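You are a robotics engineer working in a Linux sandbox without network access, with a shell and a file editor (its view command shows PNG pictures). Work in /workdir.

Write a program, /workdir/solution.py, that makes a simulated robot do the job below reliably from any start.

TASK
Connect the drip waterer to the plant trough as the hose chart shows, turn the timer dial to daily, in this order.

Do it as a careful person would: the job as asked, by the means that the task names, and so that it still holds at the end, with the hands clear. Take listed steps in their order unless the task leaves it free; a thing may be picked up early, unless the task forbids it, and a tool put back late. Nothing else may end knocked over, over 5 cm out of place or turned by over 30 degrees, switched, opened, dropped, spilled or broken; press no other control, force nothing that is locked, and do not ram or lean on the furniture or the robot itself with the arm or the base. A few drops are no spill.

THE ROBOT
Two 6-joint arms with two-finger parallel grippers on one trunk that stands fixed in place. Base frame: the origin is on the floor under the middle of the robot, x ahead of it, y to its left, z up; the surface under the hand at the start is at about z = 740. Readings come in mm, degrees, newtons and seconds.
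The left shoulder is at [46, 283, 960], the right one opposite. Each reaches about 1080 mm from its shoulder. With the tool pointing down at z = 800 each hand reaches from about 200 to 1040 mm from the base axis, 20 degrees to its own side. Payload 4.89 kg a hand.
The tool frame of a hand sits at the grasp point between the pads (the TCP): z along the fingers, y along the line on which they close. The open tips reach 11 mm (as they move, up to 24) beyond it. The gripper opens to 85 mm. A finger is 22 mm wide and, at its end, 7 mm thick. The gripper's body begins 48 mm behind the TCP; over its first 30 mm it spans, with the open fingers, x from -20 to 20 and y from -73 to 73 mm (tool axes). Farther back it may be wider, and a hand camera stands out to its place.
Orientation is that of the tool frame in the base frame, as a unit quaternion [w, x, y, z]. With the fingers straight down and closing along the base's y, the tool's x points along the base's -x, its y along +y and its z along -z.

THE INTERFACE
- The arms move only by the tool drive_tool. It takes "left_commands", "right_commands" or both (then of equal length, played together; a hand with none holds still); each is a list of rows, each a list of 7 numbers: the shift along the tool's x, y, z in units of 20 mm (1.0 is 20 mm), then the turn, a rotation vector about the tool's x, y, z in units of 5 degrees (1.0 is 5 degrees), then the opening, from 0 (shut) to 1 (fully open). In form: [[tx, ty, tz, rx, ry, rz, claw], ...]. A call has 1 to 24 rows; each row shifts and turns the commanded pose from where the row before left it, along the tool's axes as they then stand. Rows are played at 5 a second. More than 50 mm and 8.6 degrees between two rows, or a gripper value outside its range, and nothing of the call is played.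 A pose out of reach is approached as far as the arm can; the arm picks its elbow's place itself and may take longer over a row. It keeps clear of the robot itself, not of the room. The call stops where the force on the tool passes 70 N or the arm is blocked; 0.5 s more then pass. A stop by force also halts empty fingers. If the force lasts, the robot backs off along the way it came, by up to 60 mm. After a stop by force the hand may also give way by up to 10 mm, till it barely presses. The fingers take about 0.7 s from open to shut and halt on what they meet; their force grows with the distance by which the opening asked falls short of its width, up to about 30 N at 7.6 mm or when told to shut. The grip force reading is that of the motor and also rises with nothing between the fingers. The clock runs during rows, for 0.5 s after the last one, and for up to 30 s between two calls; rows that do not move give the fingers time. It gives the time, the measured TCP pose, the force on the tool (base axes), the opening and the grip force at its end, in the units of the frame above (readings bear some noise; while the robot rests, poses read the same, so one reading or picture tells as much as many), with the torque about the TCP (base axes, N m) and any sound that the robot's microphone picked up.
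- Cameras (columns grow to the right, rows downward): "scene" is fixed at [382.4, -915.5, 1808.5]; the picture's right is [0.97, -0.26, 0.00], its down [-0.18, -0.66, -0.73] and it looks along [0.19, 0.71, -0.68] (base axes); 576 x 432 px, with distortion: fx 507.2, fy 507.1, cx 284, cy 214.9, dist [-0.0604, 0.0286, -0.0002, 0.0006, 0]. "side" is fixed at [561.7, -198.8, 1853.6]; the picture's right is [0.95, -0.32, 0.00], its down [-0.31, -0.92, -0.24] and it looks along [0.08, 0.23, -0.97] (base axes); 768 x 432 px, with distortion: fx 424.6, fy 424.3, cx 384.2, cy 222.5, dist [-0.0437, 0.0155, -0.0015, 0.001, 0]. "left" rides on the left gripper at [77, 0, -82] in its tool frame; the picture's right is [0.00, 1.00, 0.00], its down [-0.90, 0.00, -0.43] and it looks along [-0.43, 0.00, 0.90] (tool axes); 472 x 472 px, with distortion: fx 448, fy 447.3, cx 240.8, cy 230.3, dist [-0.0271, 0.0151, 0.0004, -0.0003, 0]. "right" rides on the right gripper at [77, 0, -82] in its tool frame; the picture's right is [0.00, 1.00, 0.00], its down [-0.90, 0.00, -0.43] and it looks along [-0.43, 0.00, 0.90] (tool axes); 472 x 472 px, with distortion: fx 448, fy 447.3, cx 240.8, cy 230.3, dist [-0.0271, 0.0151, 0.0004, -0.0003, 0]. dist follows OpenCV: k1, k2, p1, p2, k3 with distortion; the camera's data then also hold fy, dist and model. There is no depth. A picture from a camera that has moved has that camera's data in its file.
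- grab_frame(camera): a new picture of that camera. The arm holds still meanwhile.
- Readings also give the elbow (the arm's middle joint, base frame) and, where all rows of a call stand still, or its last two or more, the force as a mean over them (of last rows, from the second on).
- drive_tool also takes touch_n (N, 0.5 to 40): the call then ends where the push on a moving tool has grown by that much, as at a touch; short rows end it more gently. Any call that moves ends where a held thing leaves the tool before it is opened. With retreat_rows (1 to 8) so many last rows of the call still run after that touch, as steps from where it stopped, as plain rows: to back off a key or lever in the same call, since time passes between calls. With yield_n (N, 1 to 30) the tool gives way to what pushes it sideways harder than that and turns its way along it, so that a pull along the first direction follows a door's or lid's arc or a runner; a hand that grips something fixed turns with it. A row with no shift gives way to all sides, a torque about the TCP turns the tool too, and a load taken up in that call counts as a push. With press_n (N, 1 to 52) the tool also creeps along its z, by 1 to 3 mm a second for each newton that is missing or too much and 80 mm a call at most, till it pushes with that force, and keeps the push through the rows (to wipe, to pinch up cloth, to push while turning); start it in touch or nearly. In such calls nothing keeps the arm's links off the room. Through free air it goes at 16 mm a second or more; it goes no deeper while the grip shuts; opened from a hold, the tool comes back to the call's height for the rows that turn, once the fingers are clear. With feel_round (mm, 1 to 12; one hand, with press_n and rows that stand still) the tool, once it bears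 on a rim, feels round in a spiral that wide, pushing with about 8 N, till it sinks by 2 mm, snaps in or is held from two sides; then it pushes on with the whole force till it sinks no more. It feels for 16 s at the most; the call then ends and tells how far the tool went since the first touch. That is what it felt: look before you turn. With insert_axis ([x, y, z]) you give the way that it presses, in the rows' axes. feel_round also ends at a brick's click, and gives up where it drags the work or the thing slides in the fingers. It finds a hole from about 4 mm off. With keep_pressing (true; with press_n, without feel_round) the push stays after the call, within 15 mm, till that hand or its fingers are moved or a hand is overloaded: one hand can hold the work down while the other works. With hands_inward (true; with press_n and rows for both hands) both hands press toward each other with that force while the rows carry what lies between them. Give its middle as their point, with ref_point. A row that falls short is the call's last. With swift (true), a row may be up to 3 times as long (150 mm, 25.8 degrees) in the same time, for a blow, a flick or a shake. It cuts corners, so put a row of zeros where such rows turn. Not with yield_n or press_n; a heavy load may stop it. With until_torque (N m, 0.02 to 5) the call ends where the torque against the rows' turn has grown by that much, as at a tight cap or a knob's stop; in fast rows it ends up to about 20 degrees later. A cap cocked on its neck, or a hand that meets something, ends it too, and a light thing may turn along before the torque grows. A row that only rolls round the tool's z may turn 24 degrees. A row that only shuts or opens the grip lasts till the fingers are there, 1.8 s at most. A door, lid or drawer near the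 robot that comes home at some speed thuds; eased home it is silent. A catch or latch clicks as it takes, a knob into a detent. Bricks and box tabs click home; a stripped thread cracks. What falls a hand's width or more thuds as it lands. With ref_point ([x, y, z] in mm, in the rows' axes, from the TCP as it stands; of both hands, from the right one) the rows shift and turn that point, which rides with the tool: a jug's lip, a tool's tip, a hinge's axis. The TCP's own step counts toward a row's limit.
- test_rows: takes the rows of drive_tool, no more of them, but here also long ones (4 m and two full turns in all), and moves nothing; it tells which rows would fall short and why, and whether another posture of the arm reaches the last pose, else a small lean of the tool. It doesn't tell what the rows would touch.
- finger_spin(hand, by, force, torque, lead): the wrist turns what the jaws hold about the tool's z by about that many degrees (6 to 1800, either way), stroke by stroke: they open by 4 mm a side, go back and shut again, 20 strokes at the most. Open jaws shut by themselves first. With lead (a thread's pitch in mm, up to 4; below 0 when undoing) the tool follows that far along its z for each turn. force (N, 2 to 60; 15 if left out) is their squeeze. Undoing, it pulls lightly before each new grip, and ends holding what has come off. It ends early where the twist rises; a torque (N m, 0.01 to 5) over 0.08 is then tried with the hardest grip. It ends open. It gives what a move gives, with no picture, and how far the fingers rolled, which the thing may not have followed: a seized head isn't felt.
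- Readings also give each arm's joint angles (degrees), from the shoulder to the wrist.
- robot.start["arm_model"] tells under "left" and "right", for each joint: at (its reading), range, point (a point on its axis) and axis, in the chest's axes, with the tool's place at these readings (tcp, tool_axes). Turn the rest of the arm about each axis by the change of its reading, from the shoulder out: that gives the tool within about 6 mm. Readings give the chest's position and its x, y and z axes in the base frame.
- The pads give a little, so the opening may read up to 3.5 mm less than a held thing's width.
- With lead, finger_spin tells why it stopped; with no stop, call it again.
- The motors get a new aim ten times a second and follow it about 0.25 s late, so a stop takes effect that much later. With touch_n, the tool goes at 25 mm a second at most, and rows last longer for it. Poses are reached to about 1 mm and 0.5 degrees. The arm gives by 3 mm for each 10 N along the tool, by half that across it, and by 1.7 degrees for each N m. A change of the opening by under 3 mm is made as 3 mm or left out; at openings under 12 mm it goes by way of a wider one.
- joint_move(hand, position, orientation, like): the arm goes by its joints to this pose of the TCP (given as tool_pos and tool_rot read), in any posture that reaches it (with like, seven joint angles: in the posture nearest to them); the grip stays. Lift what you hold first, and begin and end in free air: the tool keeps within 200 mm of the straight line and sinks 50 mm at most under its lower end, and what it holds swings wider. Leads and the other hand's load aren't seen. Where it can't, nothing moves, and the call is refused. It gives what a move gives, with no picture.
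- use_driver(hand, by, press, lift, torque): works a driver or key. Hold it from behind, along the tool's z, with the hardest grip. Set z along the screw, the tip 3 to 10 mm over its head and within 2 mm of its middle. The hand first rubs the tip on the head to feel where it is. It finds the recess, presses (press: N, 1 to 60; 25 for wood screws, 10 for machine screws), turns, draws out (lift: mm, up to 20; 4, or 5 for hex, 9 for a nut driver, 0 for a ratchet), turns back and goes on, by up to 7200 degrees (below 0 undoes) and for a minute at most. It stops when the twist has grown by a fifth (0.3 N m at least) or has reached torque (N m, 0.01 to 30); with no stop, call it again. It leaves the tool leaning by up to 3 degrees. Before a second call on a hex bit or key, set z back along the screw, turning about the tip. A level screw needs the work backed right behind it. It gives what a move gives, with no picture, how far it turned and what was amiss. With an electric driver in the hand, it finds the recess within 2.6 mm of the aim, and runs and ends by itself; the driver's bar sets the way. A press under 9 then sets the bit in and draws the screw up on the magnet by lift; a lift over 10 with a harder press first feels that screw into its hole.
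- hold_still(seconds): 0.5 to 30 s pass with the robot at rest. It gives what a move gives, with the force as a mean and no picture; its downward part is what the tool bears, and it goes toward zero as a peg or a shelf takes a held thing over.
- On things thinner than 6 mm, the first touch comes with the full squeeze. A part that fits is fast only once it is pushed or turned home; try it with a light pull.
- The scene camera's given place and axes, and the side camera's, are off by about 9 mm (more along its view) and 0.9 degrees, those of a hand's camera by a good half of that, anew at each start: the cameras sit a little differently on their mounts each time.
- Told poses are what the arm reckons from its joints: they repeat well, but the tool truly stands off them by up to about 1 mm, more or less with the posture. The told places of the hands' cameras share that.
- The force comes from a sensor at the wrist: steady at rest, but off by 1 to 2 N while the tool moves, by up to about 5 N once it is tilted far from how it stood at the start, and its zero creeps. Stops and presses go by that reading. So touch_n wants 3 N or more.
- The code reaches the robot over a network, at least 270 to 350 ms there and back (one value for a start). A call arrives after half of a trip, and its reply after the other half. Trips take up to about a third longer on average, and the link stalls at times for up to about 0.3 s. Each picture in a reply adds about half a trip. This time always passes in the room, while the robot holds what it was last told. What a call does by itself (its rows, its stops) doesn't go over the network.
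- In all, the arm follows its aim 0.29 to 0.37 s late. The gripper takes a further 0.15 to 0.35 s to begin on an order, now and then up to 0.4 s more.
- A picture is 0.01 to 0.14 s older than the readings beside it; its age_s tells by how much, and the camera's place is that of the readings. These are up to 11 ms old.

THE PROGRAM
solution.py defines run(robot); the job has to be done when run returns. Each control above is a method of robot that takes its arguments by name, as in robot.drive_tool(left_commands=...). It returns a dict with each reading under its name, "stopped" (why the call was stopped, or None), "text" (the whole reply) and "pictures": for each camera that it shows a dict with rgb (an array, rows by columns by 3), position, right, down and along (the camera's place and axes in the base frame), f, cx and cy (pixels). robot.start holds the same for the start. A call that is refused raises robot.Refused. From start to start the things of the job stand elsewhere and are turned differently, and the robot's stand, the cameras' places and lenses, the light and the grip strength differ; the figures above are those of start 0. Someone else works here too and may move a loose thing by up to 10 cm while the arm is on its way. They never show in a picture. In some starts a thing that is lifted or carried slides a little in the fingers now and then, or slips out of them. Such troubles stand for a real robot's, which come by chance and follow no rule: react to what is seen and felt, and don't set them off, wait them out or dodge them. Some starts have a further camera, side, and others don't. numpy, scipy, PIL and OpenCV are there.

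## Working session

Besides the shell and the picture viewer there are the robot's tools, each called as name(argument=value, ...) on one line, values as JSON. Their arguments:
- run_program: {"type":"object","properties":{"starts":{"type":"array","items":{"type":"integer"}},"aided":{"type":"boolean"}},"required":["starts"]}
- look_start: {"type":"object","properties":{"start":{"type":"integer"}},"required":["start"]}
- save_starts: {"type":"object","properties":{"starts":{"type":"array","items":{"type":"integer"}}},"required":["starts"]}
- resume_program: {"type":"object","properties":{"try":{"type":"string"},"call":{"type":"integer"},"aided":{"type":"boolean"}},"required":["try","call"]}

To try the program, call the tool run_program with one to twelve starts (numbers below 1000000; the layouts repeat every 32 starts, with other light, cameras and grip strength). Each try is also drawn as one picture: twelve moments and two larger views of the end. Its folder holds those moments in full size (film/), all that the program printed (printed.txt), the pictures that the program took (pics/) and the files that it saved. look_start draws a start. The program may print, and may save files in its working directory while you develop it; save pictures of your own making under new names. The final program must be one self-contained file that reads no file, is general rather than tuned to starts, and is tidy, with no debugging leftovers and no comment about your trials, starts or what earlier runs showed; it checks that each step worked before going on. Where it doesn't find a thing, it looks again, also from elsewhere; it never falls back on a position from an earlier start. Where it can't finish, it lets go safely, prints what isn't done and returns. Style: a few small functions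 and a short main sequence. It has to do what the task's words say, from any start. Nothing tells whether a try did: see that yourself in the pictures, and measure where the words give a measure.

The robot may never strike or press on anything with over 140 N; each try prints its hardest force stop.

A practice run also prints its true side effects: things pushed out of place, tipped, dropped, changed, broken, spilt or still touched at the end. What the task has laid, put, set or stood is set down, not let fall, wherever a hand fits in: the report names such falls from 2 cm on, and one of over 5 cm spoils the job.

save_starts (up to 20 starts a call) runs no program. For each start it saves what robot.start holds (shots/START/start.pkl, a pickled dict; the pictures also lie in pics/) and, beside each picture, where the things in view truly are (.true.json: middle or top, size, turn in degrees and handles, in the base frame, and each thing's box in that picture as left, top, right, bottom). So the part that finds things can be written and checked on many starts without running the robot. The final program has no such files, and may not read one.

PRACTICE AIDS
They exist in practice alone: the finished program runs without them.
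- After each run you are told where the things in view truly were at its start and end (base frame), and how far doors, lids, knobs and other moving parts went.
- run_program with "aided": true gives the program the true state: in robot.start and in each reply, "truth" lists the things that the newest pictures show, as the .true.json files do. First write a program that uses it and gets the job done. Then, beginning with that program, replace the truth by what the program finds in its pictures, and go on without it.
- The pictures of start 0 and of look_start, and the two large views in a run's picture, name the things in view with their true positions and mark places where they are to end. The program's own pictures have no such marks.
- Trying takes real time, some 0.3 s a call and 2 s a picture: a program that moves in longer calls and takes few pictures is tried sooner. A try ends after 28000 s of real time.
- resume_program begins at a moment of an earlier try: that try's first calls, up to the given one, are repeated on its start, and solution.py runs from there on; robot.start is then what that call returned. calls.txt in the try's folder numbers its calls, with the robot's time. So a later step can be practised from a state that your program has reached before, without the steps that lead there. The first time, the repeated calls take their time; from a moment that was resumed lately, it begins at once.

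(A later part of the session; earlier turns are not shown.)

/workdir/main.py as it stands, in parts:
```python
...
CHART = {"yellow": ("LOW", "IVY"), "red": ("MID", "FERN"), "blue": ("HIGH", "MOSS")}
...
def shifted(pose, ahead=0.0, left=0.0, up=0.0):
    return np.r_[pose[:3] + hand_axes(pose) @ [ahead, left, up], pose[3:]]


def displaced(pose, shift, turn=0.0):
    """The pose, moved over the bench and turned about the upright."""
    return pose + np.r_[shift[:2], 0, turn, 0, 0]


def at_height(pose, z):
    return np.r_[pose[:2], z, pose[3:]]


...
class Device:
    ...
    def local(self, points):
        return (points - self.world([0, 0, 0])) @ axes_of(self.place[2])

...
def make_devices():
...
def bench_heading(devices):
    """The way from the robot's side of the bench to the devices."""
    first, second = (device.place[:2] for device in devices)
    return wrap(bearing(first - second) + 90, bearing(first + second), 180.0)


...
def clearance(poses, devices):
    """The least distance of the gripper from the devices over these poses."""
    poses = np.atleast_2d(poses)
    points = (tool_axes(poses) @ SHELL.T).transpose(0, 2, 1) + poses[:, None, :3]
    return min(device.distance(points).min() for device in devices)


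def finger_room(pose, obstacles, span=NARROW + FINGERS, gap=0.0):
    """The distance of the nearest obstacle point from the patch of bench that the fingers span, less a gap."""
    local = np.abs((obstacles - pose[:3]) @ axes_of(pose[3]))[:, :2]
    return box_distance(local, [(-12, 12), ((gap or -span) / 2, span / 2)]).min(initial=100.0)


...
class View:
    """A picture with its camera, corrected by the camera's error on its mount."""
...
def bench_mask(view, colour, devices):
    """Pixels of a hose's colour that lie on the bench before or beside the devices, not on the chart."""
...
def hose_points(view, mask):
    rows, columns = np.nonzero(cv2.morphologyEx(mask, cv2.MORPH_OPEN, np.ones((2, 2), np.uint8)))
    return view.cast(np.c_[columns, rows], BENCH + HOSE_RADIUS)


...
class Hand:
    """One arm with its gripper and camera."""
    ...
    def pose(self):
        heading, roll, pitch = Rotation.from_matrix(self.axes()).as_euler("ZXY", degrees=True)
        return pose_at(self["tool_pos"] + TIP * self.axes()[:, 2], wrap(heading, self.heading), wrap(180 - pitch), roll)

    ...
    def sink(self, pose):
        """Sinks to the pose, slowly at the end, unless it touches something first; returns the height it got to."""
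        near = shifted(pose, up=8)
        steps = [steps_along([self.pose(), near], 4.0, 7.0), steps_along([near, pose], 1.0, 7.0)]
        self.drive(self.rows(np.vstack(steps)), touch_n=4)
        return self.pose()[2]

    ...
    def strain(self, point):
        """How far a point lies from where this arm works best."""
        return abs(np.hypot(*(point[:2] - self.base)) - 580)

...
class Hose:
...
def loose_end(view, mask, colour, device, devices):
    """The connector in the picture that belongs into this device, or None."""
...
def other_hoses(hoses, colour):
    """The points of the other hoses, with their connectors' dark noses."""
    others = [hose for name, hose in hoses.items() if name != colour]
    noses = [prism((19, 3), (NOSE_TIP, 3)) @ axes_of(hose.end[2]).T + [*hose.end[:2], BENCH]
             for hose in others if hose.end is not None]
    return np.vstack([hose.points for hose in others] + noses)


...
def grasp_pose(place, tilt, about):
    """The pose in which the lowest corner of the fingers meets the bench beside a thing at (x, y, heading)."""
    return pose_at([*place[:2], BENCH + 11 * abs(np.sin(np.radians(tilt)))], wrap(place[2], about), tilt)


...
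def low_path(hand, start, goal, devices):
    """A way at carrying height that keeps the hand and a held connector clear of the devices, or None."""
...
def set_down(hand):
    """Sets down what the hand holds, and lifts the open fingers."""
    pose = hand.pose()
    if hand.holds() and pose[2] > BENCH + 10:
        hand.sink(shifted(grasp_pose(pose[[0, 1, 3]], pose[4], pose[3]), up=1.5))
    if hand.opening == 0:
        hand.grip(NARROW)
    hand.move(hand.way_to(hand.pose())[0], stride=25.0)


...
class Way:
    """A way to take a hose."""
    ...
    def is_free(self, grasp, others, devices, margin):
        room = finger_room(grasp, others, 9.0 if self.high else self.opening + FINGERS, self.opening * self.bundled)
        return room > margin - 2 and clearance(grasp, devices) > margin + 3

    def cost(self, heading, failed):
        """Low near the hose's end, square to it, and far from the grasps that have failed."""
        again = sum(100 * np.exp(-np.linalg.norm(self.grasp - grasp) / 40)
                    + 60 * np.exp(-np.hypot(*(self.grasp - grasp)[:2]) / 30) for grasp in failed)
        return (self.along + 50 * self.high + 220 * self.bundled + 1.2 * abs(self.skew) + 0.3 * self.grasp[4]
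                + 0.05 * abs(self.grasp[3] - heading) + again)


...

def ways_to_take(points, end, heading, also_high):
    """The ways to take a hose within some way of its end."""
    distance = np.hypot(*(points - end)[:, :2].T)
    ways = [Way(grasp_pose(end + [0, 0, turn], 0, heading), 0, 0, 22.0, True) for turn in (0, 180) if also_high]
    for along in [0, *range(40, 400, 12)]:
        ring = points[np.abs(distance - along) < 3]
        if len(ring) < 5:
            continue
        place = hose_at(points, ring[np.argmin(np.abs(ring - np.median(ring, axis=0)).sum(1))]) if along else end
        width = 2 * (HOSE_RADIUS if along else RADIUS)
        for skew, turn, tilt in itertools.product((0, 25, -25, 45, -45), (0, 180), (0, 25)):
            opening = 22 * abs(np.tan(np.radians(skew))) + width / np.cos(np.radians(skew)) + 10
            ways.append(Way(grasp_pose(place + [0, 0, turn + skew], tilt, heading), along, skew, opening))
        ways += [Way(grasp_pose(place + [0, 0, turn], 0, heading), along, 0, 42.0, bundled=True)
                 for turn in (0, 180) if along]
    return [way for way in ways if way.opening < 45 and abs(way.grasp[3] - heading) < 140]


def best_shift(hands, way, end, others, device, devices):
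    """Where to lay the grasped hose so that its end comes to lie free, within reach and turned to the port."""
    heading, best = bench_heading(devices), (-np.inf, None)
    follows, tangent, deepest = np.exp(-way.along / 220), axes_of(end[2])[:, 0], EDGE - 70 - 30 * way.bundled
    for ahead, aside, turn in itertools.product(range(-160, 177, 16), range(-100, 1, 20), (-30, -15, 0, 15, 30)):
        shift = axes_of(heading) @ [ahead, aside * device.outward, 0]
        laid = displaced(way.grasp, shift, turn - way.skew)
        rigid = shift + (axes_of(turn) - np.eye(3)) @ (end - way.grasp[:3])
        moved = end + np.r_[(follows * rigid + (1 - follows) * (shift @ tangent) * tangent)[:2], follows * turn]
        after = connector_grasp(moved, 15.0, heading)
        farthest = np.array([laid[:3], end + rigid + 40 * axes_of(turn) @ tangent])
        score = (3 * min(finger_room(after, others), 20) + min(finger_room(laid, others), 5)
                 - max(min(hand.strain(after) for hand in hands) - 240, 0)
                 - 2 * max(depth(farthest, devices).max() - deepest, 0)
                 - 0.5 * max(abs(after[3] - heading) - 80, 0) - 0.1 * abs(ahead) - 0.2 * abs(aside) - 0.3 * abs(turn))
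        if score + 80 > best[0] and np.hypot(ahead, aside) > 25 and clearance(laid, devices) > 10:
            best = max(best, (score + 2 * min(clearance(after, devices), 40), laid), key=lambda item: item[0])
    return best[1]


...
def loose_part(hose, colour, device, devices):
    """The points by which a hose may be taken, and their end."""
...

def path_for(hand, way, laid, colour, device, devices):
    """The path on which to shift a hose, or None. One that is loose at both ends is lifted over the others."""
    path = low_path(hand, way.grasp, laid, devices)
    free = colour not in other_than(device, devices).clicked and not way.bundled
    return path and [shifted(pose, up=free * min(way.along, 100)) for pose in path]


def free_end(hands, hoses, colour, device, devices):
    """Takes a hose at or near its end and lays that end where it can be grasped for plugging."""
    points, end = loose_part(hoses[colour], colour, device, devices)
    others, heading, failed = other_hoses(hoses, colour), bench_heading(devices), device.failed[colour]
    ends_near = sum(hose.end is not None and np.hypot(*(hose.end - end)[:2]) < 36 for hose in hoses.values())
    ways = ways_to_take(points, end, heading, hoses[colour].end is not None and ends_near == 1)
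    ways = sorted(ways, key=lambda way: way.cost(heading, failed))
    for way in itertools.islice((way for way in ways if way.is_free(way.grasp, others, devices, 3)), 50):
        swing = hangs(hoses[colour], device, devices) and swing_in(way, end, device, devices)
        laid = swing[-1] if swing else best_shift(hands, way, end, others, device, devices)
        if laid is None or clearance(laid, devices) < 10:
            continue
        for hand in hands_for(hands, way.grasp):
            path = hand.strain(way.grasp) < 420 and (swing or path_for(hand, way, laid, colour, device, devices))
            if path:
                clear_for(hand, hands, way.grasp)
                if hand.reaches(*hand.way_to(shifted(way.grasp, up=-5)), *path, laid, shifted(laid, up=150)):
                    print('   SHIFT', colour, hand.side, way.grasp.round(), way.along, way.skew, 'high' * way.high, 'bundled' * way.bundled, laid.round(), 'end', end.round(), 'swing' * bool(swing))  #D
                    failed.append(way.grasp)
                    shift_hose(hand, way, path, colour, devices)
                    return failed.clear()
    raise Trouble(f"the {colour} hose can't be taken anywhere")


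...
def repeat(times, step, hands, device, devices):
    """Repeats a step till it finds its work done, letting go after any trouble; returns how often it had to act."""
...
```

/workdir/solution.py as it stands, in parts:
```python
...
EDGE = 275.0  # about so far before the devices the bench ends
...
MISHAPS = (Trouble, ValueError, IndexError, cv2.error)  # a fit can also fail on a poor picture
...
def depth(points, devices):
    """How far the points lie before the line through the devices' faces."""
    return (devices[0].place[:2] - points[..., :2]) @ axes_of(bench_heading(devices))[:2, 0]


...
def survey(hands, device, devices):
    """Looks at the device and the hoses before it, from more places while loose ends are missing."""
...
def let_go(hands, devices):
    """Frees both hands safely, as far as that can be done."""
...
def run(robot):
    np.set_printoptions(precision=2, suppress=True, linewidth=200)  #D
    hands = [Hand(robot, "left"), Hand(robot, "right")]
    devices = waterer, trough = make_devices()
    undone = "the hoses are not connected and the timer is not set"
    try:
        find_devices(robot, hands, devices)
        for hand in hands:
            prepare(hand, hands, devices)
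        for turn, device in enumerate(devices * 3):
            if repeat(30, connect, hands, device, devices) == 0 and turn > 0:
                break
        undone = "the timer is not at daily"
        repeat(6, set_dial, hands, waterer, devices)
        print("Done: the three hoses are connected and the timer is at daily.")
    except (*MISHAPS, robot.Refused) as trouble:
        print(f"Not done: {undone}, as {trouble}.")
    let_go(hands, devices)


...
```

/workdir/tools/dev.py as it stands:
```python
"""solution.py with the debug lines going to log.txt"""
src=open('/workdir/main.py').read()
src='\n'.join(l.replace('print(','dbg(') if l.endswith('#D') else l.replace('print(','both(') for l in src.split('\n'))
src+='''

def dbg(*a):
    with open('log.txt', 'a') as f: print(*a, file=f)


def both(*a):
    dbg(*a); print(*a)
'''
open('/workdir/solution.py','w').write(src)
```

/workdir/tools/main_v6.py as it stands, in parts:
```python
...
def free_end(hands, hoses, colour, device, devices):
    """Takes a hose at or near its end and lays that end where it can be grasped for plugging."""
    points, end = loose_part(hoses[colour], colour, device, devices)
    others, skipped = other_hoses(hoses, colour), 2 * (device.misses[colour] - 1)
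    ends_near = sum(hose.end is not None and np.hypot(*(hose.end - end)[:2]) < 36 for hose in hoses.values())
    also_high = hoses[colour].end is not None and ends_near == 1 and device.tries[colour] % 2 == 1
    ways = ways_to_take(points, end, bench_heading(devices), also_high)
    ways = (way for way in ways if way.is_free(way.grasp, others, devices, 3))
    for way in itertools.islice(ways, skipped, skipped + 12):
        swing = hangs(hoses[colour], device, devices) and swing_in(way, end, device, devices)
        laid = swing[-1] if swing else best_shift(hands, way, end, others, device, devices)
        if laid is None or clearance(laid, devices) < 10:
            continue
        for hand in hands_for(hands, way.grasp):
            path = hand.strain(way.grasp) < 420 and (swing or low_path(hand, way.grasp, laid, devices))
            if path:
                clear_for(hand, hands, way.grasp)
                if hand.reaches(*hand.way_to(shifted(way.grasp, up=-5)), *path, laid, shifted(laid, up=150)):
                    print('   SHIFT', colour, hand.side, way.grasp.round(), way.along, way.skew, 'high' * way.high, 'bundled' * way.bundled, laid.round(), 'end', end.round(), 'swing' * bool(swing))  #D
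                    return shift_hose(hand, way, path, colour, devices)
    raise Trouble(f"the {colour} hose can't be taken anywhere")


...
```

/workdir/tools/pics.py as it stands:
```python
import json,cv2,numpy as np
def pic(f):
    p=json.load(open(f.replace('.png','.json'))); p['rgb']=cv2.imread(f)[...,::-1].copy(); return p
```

View /workdir/view/a.png

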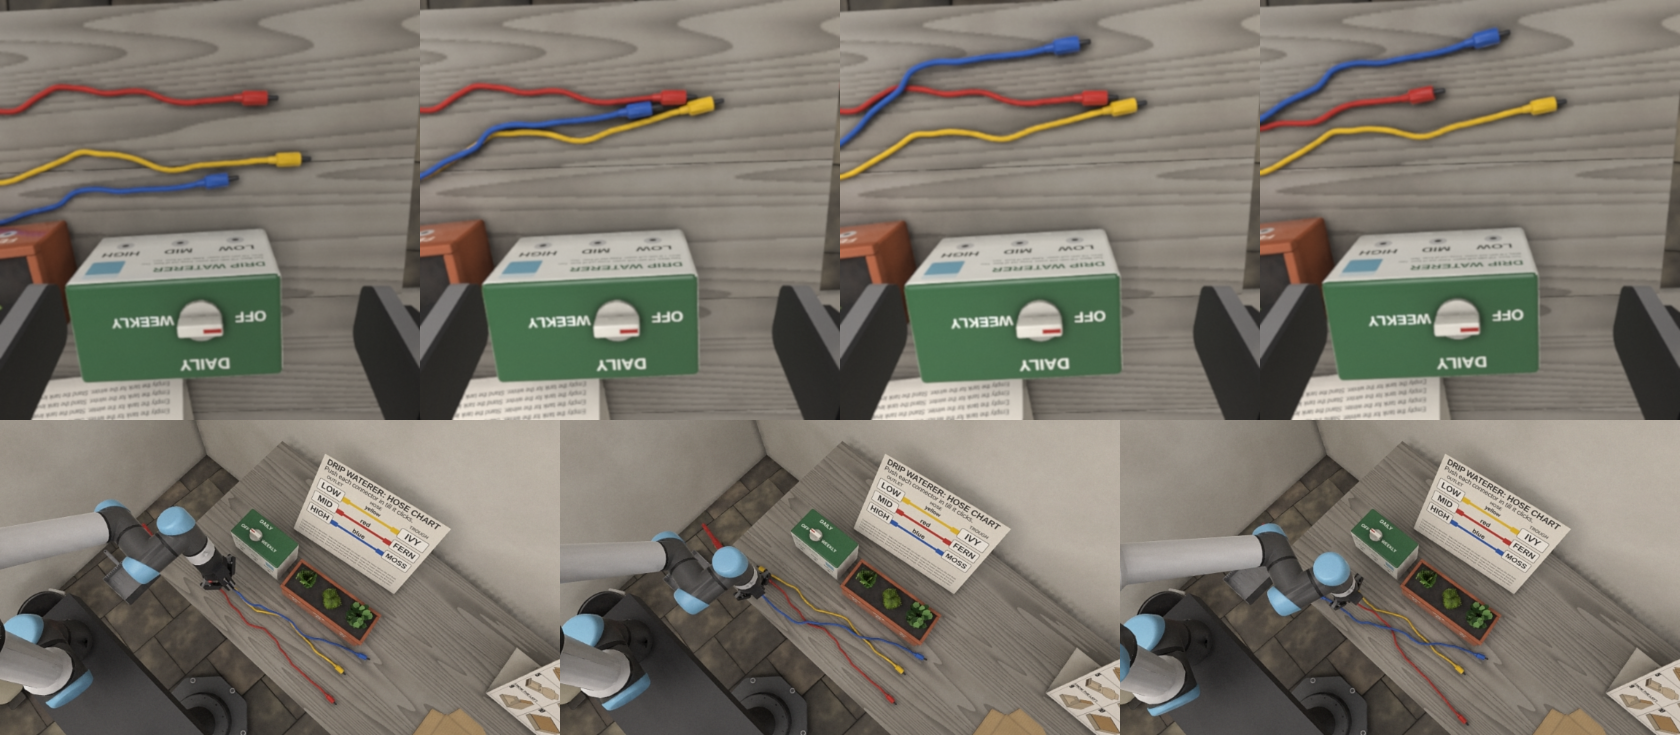

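```bash
cd /workdir && python3 - <<'EOF'
s=open('main.py').read()
s=s.replace(s[s.index('def path_for('):s.index('def free_end(')],'')
s=s.replace("(swing or path_for(hand, way, laid, colour, device, devices))","(swing or low_path(hand, way.grasp, laid, devices))")
open('main.py','w').write(s)
EOF
cat > tools/ways.py <<'EOF'
import sys,re,io,contextlib,time; sys.path[:0]=['/workdir','/workdir/tools']
import numpy as np, main as M
from pics import pic
np.set_printoptions(precision=1,suppress=True,linewidth=200)
def state(run,files,devname,clicked):
    txt=open(f'/workdir/runs/{run}/log.txt').read()
    cal={m[0]:np.array([float(x) for x in m[1].split()]) for m in re.findall(r'CALIB (\w+) \[([^\]]*)\]',txt)}
    devices=w,t=M.make_devices(); w.place,t.place=cal['left'][6:].copy(),cal['right'][6:].copy(); t.outward=-1.
    d=w if devname=='waterer' else t
    if d is t: w.clicked=set(M.CHART)
    d.clicked=set(clicked)
    hands=[]
    for side in ('left','right'):
        h=M.Hand.__new__(M.Hand); h.side=side; h.base=np.array([60.,420. if side=='left' else -420.]); h.idle=False; hands.append(h)
    hoses={c:M.Hose() for c in M.CHART}
    with contextlib.redirect_stdout(io.StringIO()):
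        for f in files:
            v=M.View(pic(f'/workdir/runs/{run}/pics/{f}.png'),cal[f.split('_')[1]][:6],85.)
            for c,h in hoses.items():
                m=M.bench_mask(v,c,devices); h.points=np.vstack([h.points,M.hose_points(v,m)])
                if c not in clicked and h.end is None: h.end=M.loose_end(v,m,c,d,devices)
    return hands,hoses,d,devices
if __name__=='__main__':
    run,files,devname,clicked,colour=sys.argv[1],sys.argv[2].split(','),sys.argv[3],[c for c in sys.argv[4].split(',') if c],sys.argv[5]
    hands,hoses,d,devices=state(run,files,devname,clicked)
    points,end=M.loose_part(hoses[colour],colour,d,devices); others=M.other_hoses(hoses,colour); heading=M.bench_heading(devices)
    print('end',end,'local',d.local(np.r_[end[:2],740]),'heading',heading)
    ways=sorted(M.ways_to_take(points,end,heading,True),key=lambda w:w.cost(heading,[]))
    n=0
    for w in ways:
        room=M.finger_room(w.grasp,others,9.0 if w.high else w.opening+M.FINGERS,w.opening*w.bundled); gap=M.clearance(w.grasp,devices)
        free=w.is_free(w.grasp,others,devices,3)
        if free or (w.along<int(sys.argv[6]) and room>1):
            t0=time.time(); laid=M.best_shift(hands,w,end,others,d,devices) if free else None
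            print(w.grasp,w.along,w.skew,'high'*w.high,'bund'*w.bundled,'room',round(room,1),'gap',round(gap,1),'FREE'*int(free),laid, [int(h.strain(w.grasp)) for h in hands], round(time.time()-t0,2))
            n+=free
            if n>=12: break
EOF
python3 tools/ways.py 025_start800009 222_right,226_right trough yellow,red blue 100; python3 tools/ways.py 025_start160000 255_left waterer yellow,red blue 0; grep -A12 "SURVEY trough {'yellow', 'red'} 404" runs/025_start800009/log.txt | cut -c1-150
```

```text
end [ 960.7 -247.9  -12.3] local [   8.7 -185.4    0. ] heading 36.38052706263863
[ 960.7 -247.9  740.   -12.3    0.     0. ] 0 0   room 57.8 gap -18.4  None [541, 337] 0.0
[ 960.7 -247.9  740.   167.7    0.     0. ] 0 0   room 57.8 gap -18.4  None [541, 337] 0.0
[ 960.7 -247.9  744.6  -12.3   25.     0. ] 0 0   room 57.8 gap -30.8  None [541, 337] 0.0
[ 960.7 -247.9  744.6  167.7   25.     0. ] 0 0   room 57.8 gap 3.9  None [541, 337] 0.0
[ 960.7 -247.9  740.    12.7    0.     0. ] 0 25   room 48.7 gap -23.2  None [541, 337] 0.0
[ 960.7 -247.9  740.   -37.3    0.     0. ] 0 -25   room 65.4 gap 1.5  None [541, 337] 0.0
[ 960.7 -247.9  740.   142.7    0.     0. ] 0 -25   room 65.4 gap -0.4  None [541, 337] 0.0
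[ 960.7 -247.9  744.6   12.7   25.     0. ] 0 25   room 48.7 gap -22.8  None [541, 337] 0.0
[ 960.7 -247.9  744.6  -37.3   25.     0. ] 0 -25   room 65.4 gap -38.1  None [541, 337] 0.0
[ 922.8 -237.   740.   -15.9    0.     0. ] 40 0   room 25.4 gap -28.0  None [504, 301] 0.0
[ 960.7 -247.9  744.6  142.7   25.     0. ] 0 -25   room 65.4 gap 15.9 FREE [ 857.7 -323.8  744.6  167.7   25.     0. ] [541, 337] 0.68
[ 922.8 -237.   740.   164.1    0.     0. ] 40 0   room 25.4 gap -28.0  None [504, 301] 0.0
[ 922.8 -237.   744.6  -15.9   25.     0. ] 40 0   room 25.4 gap -25.7  None [504, 301] 0.0
[ 960.7 -247.9  740.   -12.3    0.     0. ] 0 0 high  room 65.3 gap -18.4  None [541, 337] 0.0
[ 922.8 -237.   744.6  164.1   25.     0. ] 40 0   room 25.4 gap -25.2  None [504, 301] 0.0
[ 910.8 -233.7  740.   -14.2    0.     0. ] 52 0   room 17.6 gap -32.8  None [492, 290] 0.0
[ 960.7 -247.9  740.   167.7    0.     0. ] 0 0 high  room 65.3 gap -18.4  None [541, 337] 0.0
[ 910.8 -233.7  740.   165.8    0.     0. ] 52 0   room 17.6 gap -32.8  None [492, 290] 0.0
[ 910.8 -233.7  744.6  -14.2   25.     0. ] 52 0   room 17.6 gap -16.9  None [492, 290] 0.0
[ 910.8 -233.7  744.6  165.8   25.     0. ] 52 0   room 17.6 gap -28.6  None [492, 290] 0.0
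[ 899.  -230.7  740.   -14.5    0.     0. ] 64 0   room 11.4 gap -26.8  None [481, 280] 0.0
[ 899.  -230.7  740.   165.5    0.     0. ] 64 0   room 11.4 gap -26.8  None [481, 280] 0.0
[ 922.8 -237.   740.     9.1    0.     0. ] 40 25   room 21.0 gap -27.4  None [504, 301] 0.0
[ 922.8 -237.   740.   -40.9    0.     0. ] 40 -25   room 29.9 gap -24.6  None [504, 301] 0.0
[ 899.  -230.7  744.6  -14.5   25.     0. ] 64 0   room 11.4 gap -9.8  None [481, 280] 0.0
[ 922.8 -237.   740.   139.1    0.     0. ] 40 -25   room 29.9 gap -24.6  None [504, 301] 0.0
[ 899.  -230.7  744.6  165.5   25.     0. ] 64 0   room 11.4 gap -32.3  None [481, 280] 0.0
[ 887.6 -227.7  740.   -14.7    0.     0. ] 76 0   room 3.3 gap -22.3  None [470, 269] 0.0
[ 922.8 -237.   744.6    9.1   25.     0. ] 40 25   room 21.0 gap -9.8  None [504, 301] 0.0
[ 922.8 -237.   744.6  -40.9   25.     0. ] 40 -25   room 29.9 gap -36.4  None [504, 301] 0.0
[ 887.6 -227.7  740.   165.3    0.     0. ] 76 0   room 3.3 gap -22.3  None [470, 269] 0.0
[ 922.8 -237.   744.6  139.1   25.     0. ] 40 -25   room 29.9 gap -13.8  None [504, 301] 0.0
[ 910.8 -233.7  740.    10.8    0.     0. ] 52 25   room 15.1 gap -19.8  None [492, 290] 0.0
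[ 910.8 -233.7  740.   -39.2    0.     0. ] 52 -25   room 18.4 gap -32.8  None [492, 290] 0.0
[ 887.6 -227.7  744.6  -14.7   25.     0. ] 76 0   room 3.3 gap -8.0  None [470, 269] 0.0
[ 910.8 -233.7  740.   140.8    0.     0. ] 52 -25   room 18.4 gap -32.8  None [492, 290] 0.0
[ 887.6 -227.7  744.6  165.3   25.     0. ] 76 0   room 3.3 gap -32.5  None [470, 269] 0.0
[ 910.8 -233.7  744.6   10.8   25.     0. ] 52 25   room 15.1 gap -7.2  None [492, 290] 0.0
[ 910.8 -233.7  744.6  -39.2   25.     0. ] 52 -25   room 18.4 gap -30.6  None [492, 290] 0.0
[ 922.8 -237.   740.    29.1    0.     0. ] 40 45   room 16.4 gap -10.0  None [504, 301] 0.0
[ 910.8 -233.7  744.6  140.8   25.     0. ] 52 -25   room 18.4 gap -15.9  None [492, 290] 0.0
[ 899.  -230.7  740.    10.5    0.     0. ] 64 25   room 7.0 gap -13.6  None [481, 280] 0.0
[ 899.  -230.7  740.   -39.5    0.     0. ] 64 -25   room 9.7 gap -25.9  None [481, 280] 0.0
[ 922.8 -237.   740.   119.1    0.     0. ] 40 -45   room 33.9 gap -13.9  None [504, 301] 0.0
[ 922.8 -237.   740.   -60.9    0.     0. ] 40 -45   room 33.9 gap -13.9  None [504, 301] 0.0
[ 899.  -230.7  740.   140.5    0.     0. ] 64 -25   room 9.7 gap -25.9  None [481, 280] 0.0
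[ 922.8 -237.   744.6   29.1   25.     0. ] 40 45   room 16.4 gap -3.3  None [504, 301] 0.0
[ 899.  -230.7  744.6   10.5   25.     0. ] 64 25   room 7.0 gap -7.7  None [481, 280] 0.0
[ 899.  -230.7  744.6  -39.5   25.     0. ] 64 -25   room 9.7 gap -25.8  None [481, 280] 0.0
[ 922.8 -237.   744.6  119.1   25.     0. ] 40 -45   room 33.9 gap -6.4  None [504, 301] 0.0
[ 910.8 -233.7  740.    30.8    0.     0. ] 52 45   room 7.5 gap -15.6  None [492, 290] 0.0
[ 922.8 -237.   744.6  -60.9   25.     0. ] 40 -45   room 33.9 gap -42.1  None [504, 301] 0.0
[ 899.  -230.7  744.6  140.5   25.     0. ] 64 -25   room 9.7 gap -22.8  None [481, 280] 0.0
[ 887.6 -227.7  740.   -39.7    0.     0. ] 76 -25   room 4.7 gap -25.0  None [470, 269] 0.0
[ 910.8 -233.7  740.   120.8    0.     0. ] 52 -45   room 25.0 gap -18.3  None [492, 290] 0.0
[ 910.8 -233.7  740.   -59.2    0.     0. ] 52 -45   room 25.0 gap -18.3  None [492, 290] 0.0
[ 887.6 -227.7  740.   140.3    0.     0. ] 76 -25   room 4.7 gap -25.0  None [470, 269] 0.0
[ 910.8 -233.7  744.6   30.8   25.     0. ] 52 45   room 7.5 gap -7.2  None [492, 290] 0.0
[ 887.6 -227.7  744.6  -39.7   25.     0. ] 76 -25   room 4.7 gap -19.8  None [470, 269] 0.0
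[ 910.8 -233.7  744.6  120.8   25.     0. ] 52 -45   room 25.0 gap -12.8  None [492, 290] 0.0
[ 910.8 -233.7  744.6  -59.2   25.     0. ] 52 -45   room 25.0 gap -40.3  None [492, 290] 0.0
[ 899.  -230.7  740.    30.5    0.     0. ] 64 45   room 1.8 gap -15.5  None [481, 280] 0.0
[ 887.6 -227.7  744.6  140.3   25.     0. ] 76 -25   room 4.7 gap -25.1  None [470, 269] 0.0
[ 899.  -230.7  740.   120.5    0.     0. ] 64 -45   room 16.5 gap -26.5  None [481, 280] 0.0
[ 899.  -230.7  740.   -59.5    0.     0. ] 64 -45   room 16.5 gap -26.5  None [481, 280] 0.0
[ 899.  -230.7  744.6   30.5   25.     0. ] 64 45   room 1.8 gap -7.9  None [481, 280] 0.0
[ 899.  -230.7  744.6  120.5   25.     0. ] 64 -45   room 16.5 gap -8.8  None [481, 280] 0.0
[ 899.  -230.7  744.6  -59.5   25.     0. ] 64 -45   room 16.5 gap -34.8  None [481, 280] 0.0
[ 887.6 -227.7  740.   120.3    0.     0. ] 76 -45   room 8.1 gap -24.6  None [470, 269] 0.0
[ 887.6 -227.7  740.   -59.7    0.     0. ] 76 -45   room 8.1 gap -24.6  None [470, 269] 0.0
[ 887.6 -227.7  744.6  120.3   25.     0. ] 76 -45   room 8.1 gap -14.8  None [470, 269] 0.0
[ 887.6 -227.7  744.6  -59.7   25.     0. ] 76 -45   room 8.1 gap -31.0  None [470, 269] 0.0
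[ 922.8 -237.   740.   -15.9    0.     0. ] 40 0  bund room 18.5 gap -28.0  None [504, 301] 0.0
[ 922.8 -237.   740.   164.1    0.     0. ] 40 0  bund room 18.5 gap -28.0  None [504, 301] 0.0
[ 910.8 -233.7  740.   -14.2    0.     0. ] 52 0  bund room 7.4 gap -32.8  None [492, 290] 0.0
[ 910.8 -233.7  740.   165.8    0.     0. ] 52 0  bund room 7.4 gap -32.8  None [492, 290] 0.0
[ 899.  -230.7  740.   -14.5    0.     0. ] 64 0  bund room 1.7 gap -26.8  None [481, 280] 0.0
[ 899.  -230.7  740.   165.5    0.     0. ] 64 0  bund room 1.7 gap -26.8  None [481, 280] 0.0
[ 819.3 -212.9  740.    -2.8    0.     0. ] 136 0  bund room 10.8 gap 19.9 FREE [ 754.9 -260.4  740.   -32.8    0.     0. ] [408, 207] 0.75
[ 816.4 -212.8  740.    -4.4    0.     0. ] 148 0  bund room 10.8 gap 21.0 FREE [ 752.  -260.2  740.   -34.4    0.     0. ] [406, 204] 0.76
[ 816.4 -212.8  740.   175.6    0.     0. ] 148 0  bund room 10.8 gap 10.8 FREE [ 752.  -260.2  740.   145.6    0.     0. ] [406, 204] 0.73
[ 814.8 -212.7  740.    -5.2    0.     0. ] 160 0  bund room 10.9 gap 21.8 FREE [ 750.3 -260.1  740.   -35.2    0.     0. ] [404, 202] 0.75
[ 814.8 -212.7  740.   174.8    0.     0. ] 160 0  bund room 10.9 gap 12.8 FREE [ 750.3 -260.1  740.   144.8    0.     0. ] [404, 202] 0.74
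[ 776.2 -208.1  740.   -22.8    0.     0. ] 184 0  bund room 8.6 gap 45.2 FREE [ 712.8 -230.   740.   -52.8    0.     0. ] [372, 166] 0.76
[ 776.2 -208.1  740.   157.2    0.     0. ] 184 0  bund room 8.6 gap 45.2 FREE [ 712.8 -230.   740.   127.2    0.     0. ] [372, 166] 0.76
[ 768.8 -204.9  740.   -23.8    0.     0. ] 196 0  bund room 7.9 gap 48.7 FREE [ 705.4 -226.7  740.   -53.8    0.     0. ] [364, 160] 0.77
[ 768.8 -204.9  740.   156.2    0.     0. ] 196 0  bund room 7.9 gap 48.7 FREE [ 705.4 -226.7  740.   126.2    0.     0. ] [364, 160] 0.78
[ 763.2 -201.9  740.   -32.8    0.     0. ] 208 0  bund room 7.6 gap 48.6 FREE [ 712.7 -214.3  740.   -62.8    0.     0. ] [358, 156] 0.79
[ 763.2 -201.9  740.   147.2    0.     0. ] 208 0  bund room 7.6 gap 48.6 FREE [ 712.7 -214.3  740.   117.2    0.     0. ] [358, 156] 0.78
end [531.7 111.3  76.7] local [-137.2  -61.9    0. ] heading -2.153762090775621
[531.7 111.3 740.   76.7   0.    0. ] 0 0 high  room 1.9 gap 57.7 FREE [467.8 113.7 740.   76.7   0.    0. ] [16, 130] 0.5
[ 531.7  111.3  740.  -103.3    0.     0. ] 0 0 high  room 1.9 gap 57.7 FREE [ 467.8  113.7  740.  -103.3    0.     0. ] [16, 130] 0.49
[521.5  41.1 740.   87.1   0.    0. ] 76 0  bund room 3.7 gap 52.1 FREE [550.5 -40.1 740.   57.1   0.    0. ] [17, 72] 0.56
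[521.5  41.1 740.  -92.9   0.    0. ] 76 0  bund room 3.7 gap 52.1 FREE [ 550.5  -40.1  740.  -122.9    0.     0. ] [17, 72] 0.56
SURVEY trough {'yellow', 'red'} 404.6
   locate trough [ 840.6 -104.9   37.2    1.9] moved [-0.7  1.2  0.1] 1.0 418
   in_port yellow True 0.91
   in_port red False 0.88
   in_port blue True 0.0
   connector [ 961.  -247.5  -11.9] 1.0 0.0
   connector [ 960.8 -247.9  -12.3] 1.0 0.95
   order {'blue': -85}
   plan blue right [ 957. -247.  743.  -12.   15.    0.] room 54.5 gap -29.1
   test right [ 870. -322.  895.  168.   25.    0.] row 5: joint 3 at its end 
   SHIFT blue right [ 819. -213.  740.   -3.    0.    0.] 136 0  bundled [ 742. -270.  740.  -33.    0.    0.] end [ 961. -248.  -12.] 
   close hose [-0.7 -2.   0.   0.   0.   0. ] -4.0 -11.8 17.5
   pinch: touched -1.3
```

```bash
cd /workdir && python3 - <<'EOF'
s=open('main.py').read()
old=s[s.index('def ways_to_take('):s.index('    for along in [0, *range(40, 400, 12)]:')]
new='''def ways_at_connector(end, heading, alone):
    """More ways to take a connector: leaning aside, and by its upper half if it lies alone, without another."""
    grasps = [grasp_pose(end + [0, 0, turn], 0, heading) for turn in (0, 180)]
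    leaning = [Way(grasp + [0, 0, 6, 0, 0, roll], 0, 0, 22.0) for grasp in grasps for roll in (20, -20)]
    return leaning + [Way(grasp, 0, 0, 22.0, high=True) for grasp in grasps if alone]


def ways_along(points, end, heading):
    """The ways to take a hose at or near its end."""
    distance, ways = np.hypot(*(points - end)[:, :2].T), []
'''
s=s.replace(old,new)
old='''    return [way for way in ways if way.opening < 45 and abs(way.grasp[3] - heading) < 140]
'''
assert old in s; s=s.replace(old,'''    return [way for way in ways if way.opening < 45]
''')
old='''    ends_near = sum(hose.end is not None and np.hypot(*(hose.end - end)[:2]) < 36 for hose in hoses.values())
    ways = ways_to_take(points, end, heading, hoses[colour].end is not None and ends_near == 1)
    ways = sorted(ways, key=lambda way: way.cost(heading, failed))
'''
new='''    ways = ways_along(points, end, heading)
    if hoses[colour].end is not None:
        near = sum(hose.end is not None and np.hypot(*(hose.end - end)[:2]) < 36 for hose in hoses.values())
        ways += ways_at_connector(end, heading, near == 1)
    ways = sorted((way for way in ways if abs(way.grasp[3] - heading) < 140), key=lambda way: way.cost(heading, failed))
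'''
assert old in s; s=s.replace(old,new)
old='''                + 0.05 * abs(self.grasp[3] - heading) + again)'''
assert old in s; s=s.replace(old,'''                + 3 * abs(self.grasp[5]) + 0.05 * abs(self.grasp[3] - heading) + again)''')
old='''        laid = displaced(way.grasp, shift, turn - way.skew)
'''
assert old in s; s=s.replace(old,'''        laid = displaced(np.r_[way.grasp[:5], 0], shift, turn - way.skew)
''')
old='''        hand.sink(shifted(grasp_pose(pose[[0, 1, 3]], pose[4], pose[3]), up=1.5))
'''
assert old in s; s=s.replace(old,'''        hand.sink(at_height(pose, grasp_pose(pose, pose[4], 0)[2] + 1.5))
''')
open('main.py','w').write(s)
t=open('tools/ways.py').read()
t=t.replace("M.ways_to_take(points,end,heading,True)","M.ways_along(points,end,heading)+M.ways_at_connector(end,heading,True)")
open('tools/ways.py','w').write(t)
EOF
python3 tools/ways.py 025_start800009 222_right,226_right trough yellow,red blue 0 | head -5
cat > tools/b1.py <<'EOF'
    waterer.clicked = set(CHART); trough.clicked = {'yellow', 'red'}
    print(repeat(8, connect, hands, trough, devices))
EOF
python3 tools/mkresume.py 025_start800009 tools/b1.py && python3 -m py_compile solution.py
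```

```text
end [ 960.7 -247.9  -12.3] local [   8.7 -185.4    0. ] heading 36.38052706263863
[ 960.7 -247.9  744.6  142.7   25.     0. ] 0 -25   room 65.4 gap 15.9 FREE [ 857.7 -323.8  744.6  167.7   25.     0. ] [541, 337] 0.71
[ 819.3 -212.9  740.    -2.8    0.     0. ] 136 0  bund room 10.8 gap 19.9 FREE [ 754.9 -260.4  740.   -32.8    0.     0. ] [408, 207] 0.79
[ 819.3 -212.9  740.   177.2    0.     0. ] 136 0  bund room 10.8 gap 7.2 FREE [ 754.9 -260.4  740.   147.2    0.     0. ] [408, 207] 0.78
[ 816.4 -212.8  740.    -4.4    0.     0. ] 148 0  bund room 10.8 gap 21.0 FREE [ 752.  -260.2  740.   -34.4    0.     0. ] [406, 204] 0.77
```

resume_program(try="025_start800009", call=183)

```text
start 800009: the program ran to its end; ended at 591 s after 85 calls; force stops 0; side effects: none; picture: runs/027_start800009/film.png
truly, at the start (base frame, mm): yellow hose middle [614.0, -22.0, 745.0]; yellow connector middle [414.0, 185.0, 747.0], turned 38.0 degrees; yellow connector middle [791.0, -247.0, 748.0], turned 121.0 degrees; red hose middle [764.0, -168.0, 744.0]; red connector middle [520.0, -15.0, 747.0], turned 52.0 degrees; red connector middle [1009.0, -321.0, 747.0], turned 48.0 degrees; blue hose middle [637.0, 22.0, 744.0]; blue connector middle [444.0, 237.0, 747.0], turned 33.0 degrees; blue connector middle [838.0, -185.0, 747.0], turned 29.0 degrees; timer dial middle [672.0, 182.0, 879.0], turned to 0.0 degrees (shut 0.0, open 180.0)
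truly, at the end (base frame, mm): yellow hose middle [673.0, -75.0, 762.0]; yellow connector middle [609.0, 164.0, 778.0], turned -149.0 degrees; yellow connector middle [887.0, -187.0, 778.0], turned 120.0 degrees; red hose middle [647.0, -80.0, 761.0]; red connector middle [658.0, 125.0, 778.0], turned -176.0 degrees; red connector middle [774.0, -36.0, 778.0], turned -34.0 degrees; blue hose middle [671.0, -110.0, 758.0]; blue connector middle [705.0, 87.0, 778.0], turned -73.0 degrees; blue connector middle [832.0, -112.0, 778.0], turned 152.0 degrees; timer dial middle [672.0, 182.0, 879.0], turned to 0.0 degrees (shut 0.0, open 180.0); plant trough middle [884.0, -71.0, 815.0], turned -53.0 degrees
truly, parts that move: timer dial turns from 0 (shut) to 180 (open) degrees: 0 at the start, 0 to 0 on the way, 0 at the end; kit box lid flap turns from 90 (shut) to 0 (open) degrees: 0 at the start, 0 to 0 on the way, 0 at the end; kit box left lid wing turns from 90 (shut) to 0 (open) degrees: 0 at the start, 0 to 0 on the way, 0 at the end; kit box lid turns from 90 (shut) to 0 (open) degrees: 0 at the start, 0 to 0 on the way, 0 at the end; kit box right lid wing turns from 90 (shut) to 0 (open) degrees: 0 at the start, 0 to 0 on the way, 0 at the end
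72 0  bundled [ 717. -230.  740.  129.    0.    0.] end [ 962. -234.   -7.] 
   close hose [-8.4  1.2  0.   0.   0.   0. ] -2.0 -11.9 48.5
   pinch: touched -1.2
   held width 5.8
       482.4 right [ 770.  -212.   790.3  153.2   -0.    -0.4] [ 4.   1.9 -1.9] ["stopped in row 8 (right hand): the force on the tool changed by as much as was asked; the commanded pose now lies on the row's line, as far along as
Trying again: stopped in row 8 (right hand): the force on the tool changed by as much as was asked; the commanded pose now lies on the row's line, as far along as the tool got.
SURVEY trough {'red', 'yellow'} 492.5
   locate trough [ 840.4 -105.    37.2    2. ] moved [ 0.2 -0.3  0.1] 1.0 420
   in_port yellow True 0.93
   in_port red False 0.88
   in_port blue True 0.0
   connector [ 951.7 -270.7  -19. ] 1.0 0.94
   order {'blue': -101}
   test right [ 887. -326.  895.  161.   25.    0.] row 4: joint 3 at its end 
   test right [ 887. -326.  890.  -19.    0.    0.] row 3: joint 3 at its end 
   test right [ 887. -326.  890.  161.    0.    0.] row 3: joint 3 at its end 
   test right [ 887. -326.  895.  161.   25.    0.] row 3: joint 3 at its end 
   SHIFT blue right [ 952. -271.  746.  -19.    0.   20.] 0 0   [ 874. -327.  746.  -19.    0.    0.] end [ 952. -271.  -19.] 
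   close hose [-0.2  1.3  0.   0.   0.   0. ] 0.0 100.0 14.9
   pinch: touched -0.0
   held width 15.1
SURVEY trough {'red', 'yellow'} 535.3
   locate trough [ 840.3 -104.9   37.1    1.7] moved [-0.1  0.  -0. ] 1.0 414
   in_port yellow True 0.93
   in_port red False 0.88
   in_port blue True 0.0
   connector [ 880.6 -343.3  -29.9] 1.0 0.96
   order {'blue': -168}
   plan blue right [ 878. -342.  743.  -30.   15.    0.] room 100.0 gap 55.1
   PLUG blue right goal [-90.  -0.  51.] [15. -0.]
   connector [ 880.1 -343.6  -29.7] 0.99 0.95
   close look [-0.5 -0.4  0.   0.2  0.   0. ] room 100.0
   pinch: touched 0.4
   held width 14.8
   hole MOSS 0.69 0.25 [-2.  0.]
   hole MOSS 0.99 0.2 [-1.6  0. ]
   held blue expected [1.9 0.  3.2 0. ] seat [ 1.  -1.5  3.2  0.6] 0.91 0.27 0.71
   hole MOSS 0.95 0.29 [-0.4  0. ]
   held blue expected [1.  0.  3.2 0. ] seat [ 1.8 -1.5  3.2 -0.1] 0.94 0.27 0.67
   PUSH blue trough 0 19 tilt [14.7  0.3] went 15.4 snap [15.4 -0.1  0.4] [-17.2  -8.7   4.6]
SURVEY trough {'red', 'yellow', 'blue'} 587.4
   locate trough [ 840.2 -104.8   37.1    1.9] moved [-0.9  1.3 -0.1] 1.0 402
   in_port yellow True 0.93
   in_port red False 0.88
   in_port blue True 0.83
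4
```

```bash
cd /workdir && cat > tools/b1.py <<'EOF'
    waterer.clicked = {'yellow', 'red'}
    def dbg(*a):
        with open('log.txt', 'a') as f: __builtins__['print'](*a, file=f) if isinstance(__builtins__, dict) else __builtins__.print(*a, file=f)
    globals()['print'] = dbg
    for device in (waterer, trough, waterer):
        repeat(24, connect, hands, device, devices)
EOF
python3 tools/mkresume.py 025_start160000 tools/b1.py && python3 -m py_compile solution.py
```

```text
(no output)
```

resume_program(try="025_start160000", call=211)

```text
start 160000: the program ran to its end; ended at 818 s after 123 calls; force stops 0; side effects: none; picture: runs/028_start160000/film.png
truly, at the start (base frame, mm): yellow hose middle [582.0, 15.0, 744.0]; yellow connector middle [582.0, 304.0, 747.0], turned -6.0 degrees; yellow connector middle [582.0, -273.0, 747.0], turned -7.0 degrees; red hose middle [502.0, -22.0, 744.0]; red connector middle [513.0, 267.0, 747.0], turned -7.0 degrees; red connector middle [492.0, -310.0, 747.0], turned -9.0 degrees; blue hose middle [636.0, -65.0, 744.0]; blue connector middle [604.0, 222.0, 747.0], turned 0.0 degrees; blue connector middle [669.0, -352.0, 747.0], turned -3.0 degrees; timer dial middle [709.0, 201.0, 879.0], turned to 0.0 degrees (shut 0.0, open 180.0); drip waterer middle [723.0, 178.0, 805.0], turned -89.0 degrees
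truly, at the end (base frame, mm): yellow hose middle [560.0, 9.0, 771.0]; yellow connector middle [654.0, 237.0, 778.0], turned 116.0 degrees; yellow connector middle [654.0, -208.0, 778.0], turned -86.0 degrees; red hose middle [500.0, 72.0, 761.0]; red connector middle [656.0, 176.0, 778.0], turned -22.0 degrees; red connector middle [639.0, -19.0, 778.0], turned -104.0 degrees; blue hose middle [509.0, -12.0, 765.0]; blue connector middle [658.0, 114.0, 778.0], turned -88.0 degrees; blue connector middle [646.0, -114.0, 778.0], turned -85.0 degrees; timer dial middle [709.0, 201.0, 879.0], turned to 0.0 degrees (shut 0.0, open 180.0); drip waterer middle [723.0, 178.0, 805.0], turned -89.0 degrees
truly, parts that move: timer dial turns from 0 (shut) to 180 (open) degrees: 0 at the start, 0 to 0 on the way, 0 at the end; kit box lid flap turns from 90 (shut) to 0 (open) degrees: 0 at the start, 0 to 0 on the way, 0 at the end; kit box left lid wing turns from 90 (shut) to 0 (open) degrees: 0 at the start, 0 to 0 on the way, 0 at the end; kit box lid turns from 90 (shut) to 0 (open) degrees: 0 at the start, 0 to 0 on the way, 0 at the end; kit box right lid wing turns from 90 (shut) to 0 (open) degrees: 0 at the start, 0 to 0 on the way, 0 at the end; kit box back wall turns from 90 (shut) to 0 (open) degrees: -0 at the start, -0 to -0 on the way, -0 at the end
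```

```bash
cd /workdir && grep -E "SURVEY|PLUG|SHIFT|Trying|order|high:|PUSH" runs/028_start160000/log.txt | cut -c1-175
```

```text
SURVEY waterer {'yellow', 'red'} 523.5
   order {'blue': 46}
   SHIFT blue left [532. 111. 740.  77.   0.   0.] 0 0 high  [468. 114. 740.  77.   0.   0.] end [532. 111.  77.] 
   high: got to 7.6
SURVEY waterer {'yellow', 'red'} 562.2
   order {'blue': 119}
   SHIFT blue left [467. 120. 740. -82.   0.   0.] 0 0 high  [435. 121. 740. -97.   0.   0.] end [467. 120.  98.] 
   high: got to 7.2
SURVEY waterer {'yellow', 'red'} 598.7
   order {'blue': 163}
   PLUG blue left goal [-90. -62.  51.] [15.  0.]
   PUSH blue waterer 0 19 tilt [14.4 -0.4] went 14.7 snap [14.7  0.6  0.1] [-17.5   0.9   2.1]
SURVEY waterer {'yellow', 'red', 'blue'} 649.9
SURVEY trough set() 653.0
   order {'red': -166, 'blue': -124, 'yellow': -116}
   PLUG red right goal [-90.  95.  51.] [15. -0.]
   PUSH red trough 0 19 tilt [10.2 -0. ] went 16.1 snap [16.1 -0.1 -0.5] [-11.3  -1.9   1.7]
SURVEY trough {'red'} 711.5
   order {'blue': -123, 'yellow': -114}
   PLUG blue right goal [-90.   0.  51.] [15. -0.]
   PUSH blue trough 0 19 tilt [11.3  0.1] went 15.9 snap [15.9 -0.5  0.1] [-13.   -0.4   3.3]
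SURVEY trough {'red', 'blue'} 763.4
   order {'yellow': -123}
   PLUG yellow right goal [-90. -95.  51.] [15. -0.]
   PUSH yellow trough 0 19 tilt [15.1 -0.1] went 14.8 snap [14.8  0.6  0.5] [-16.9  -0.8   4.1]
SURVEY trough {'red', 'blue', 'yellow'} 807.1
SURVEY waterer {'yellow', 'red', 'blue'} 810.2
```

```bash
cd /workdir && cat > tools/scr.py <<'EOF'
"""dev build whose run first scrambles the hoses"""
import subprocess
subprocess.run(['python3','/workdir/tools/dev.py'])
s=open('/workdir/solution.py').read()
s=s.replace("        for turn, device in enumerate(devices * 3):","        scramble(hands, devices)\n        for turn, device in enumerate(devices * 3):")
s+='''

def scramble(hands, devices):
    global best_shift
    rng = np.random.default_rng(int(abs(hands[0].mount[0]) * 1e6))
    real = best_shift
    def anywhere(hands, way, end, others, device, devices):
        for _ in range(60):
            shift = np.r_[rng.uniform(-100, 100, 2), 0]
            laid = displaced(np.r_[way.grasp[:5], 0], shift, rng.uniform(-45, 45) - way.skew)
            if 40 < np.hypot(*shift[:2]) < 110 and clearance(laid, devices) > 10 and 20 < depth(laid, devices) < EDGE - 60 and depth(end + shift, devices) < EDGE - 50:
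                return laid
    best_shift = anywhere
    for device in devices:
        for colour in rng.permutation(list(CHART))[:2]:
            try:
                dbg('SCRAMBLE', device.name, colour)
                free_end(hands, survey(hands, device, devices), str(colour), device, devices)
            except (*MISHAPS, hands[0].robot.Refused) as trouble:
                dbg('scramble trouble', trouble); let_go(hands, devices)
            device.failed[str(colour)].clear()
    best_shift = real
'''
open('/workdir/solution.py','w').write(s)
EOF
python3 tools/scr.py && python3 -m py_compile solution.py
```

```text
(no output)
```

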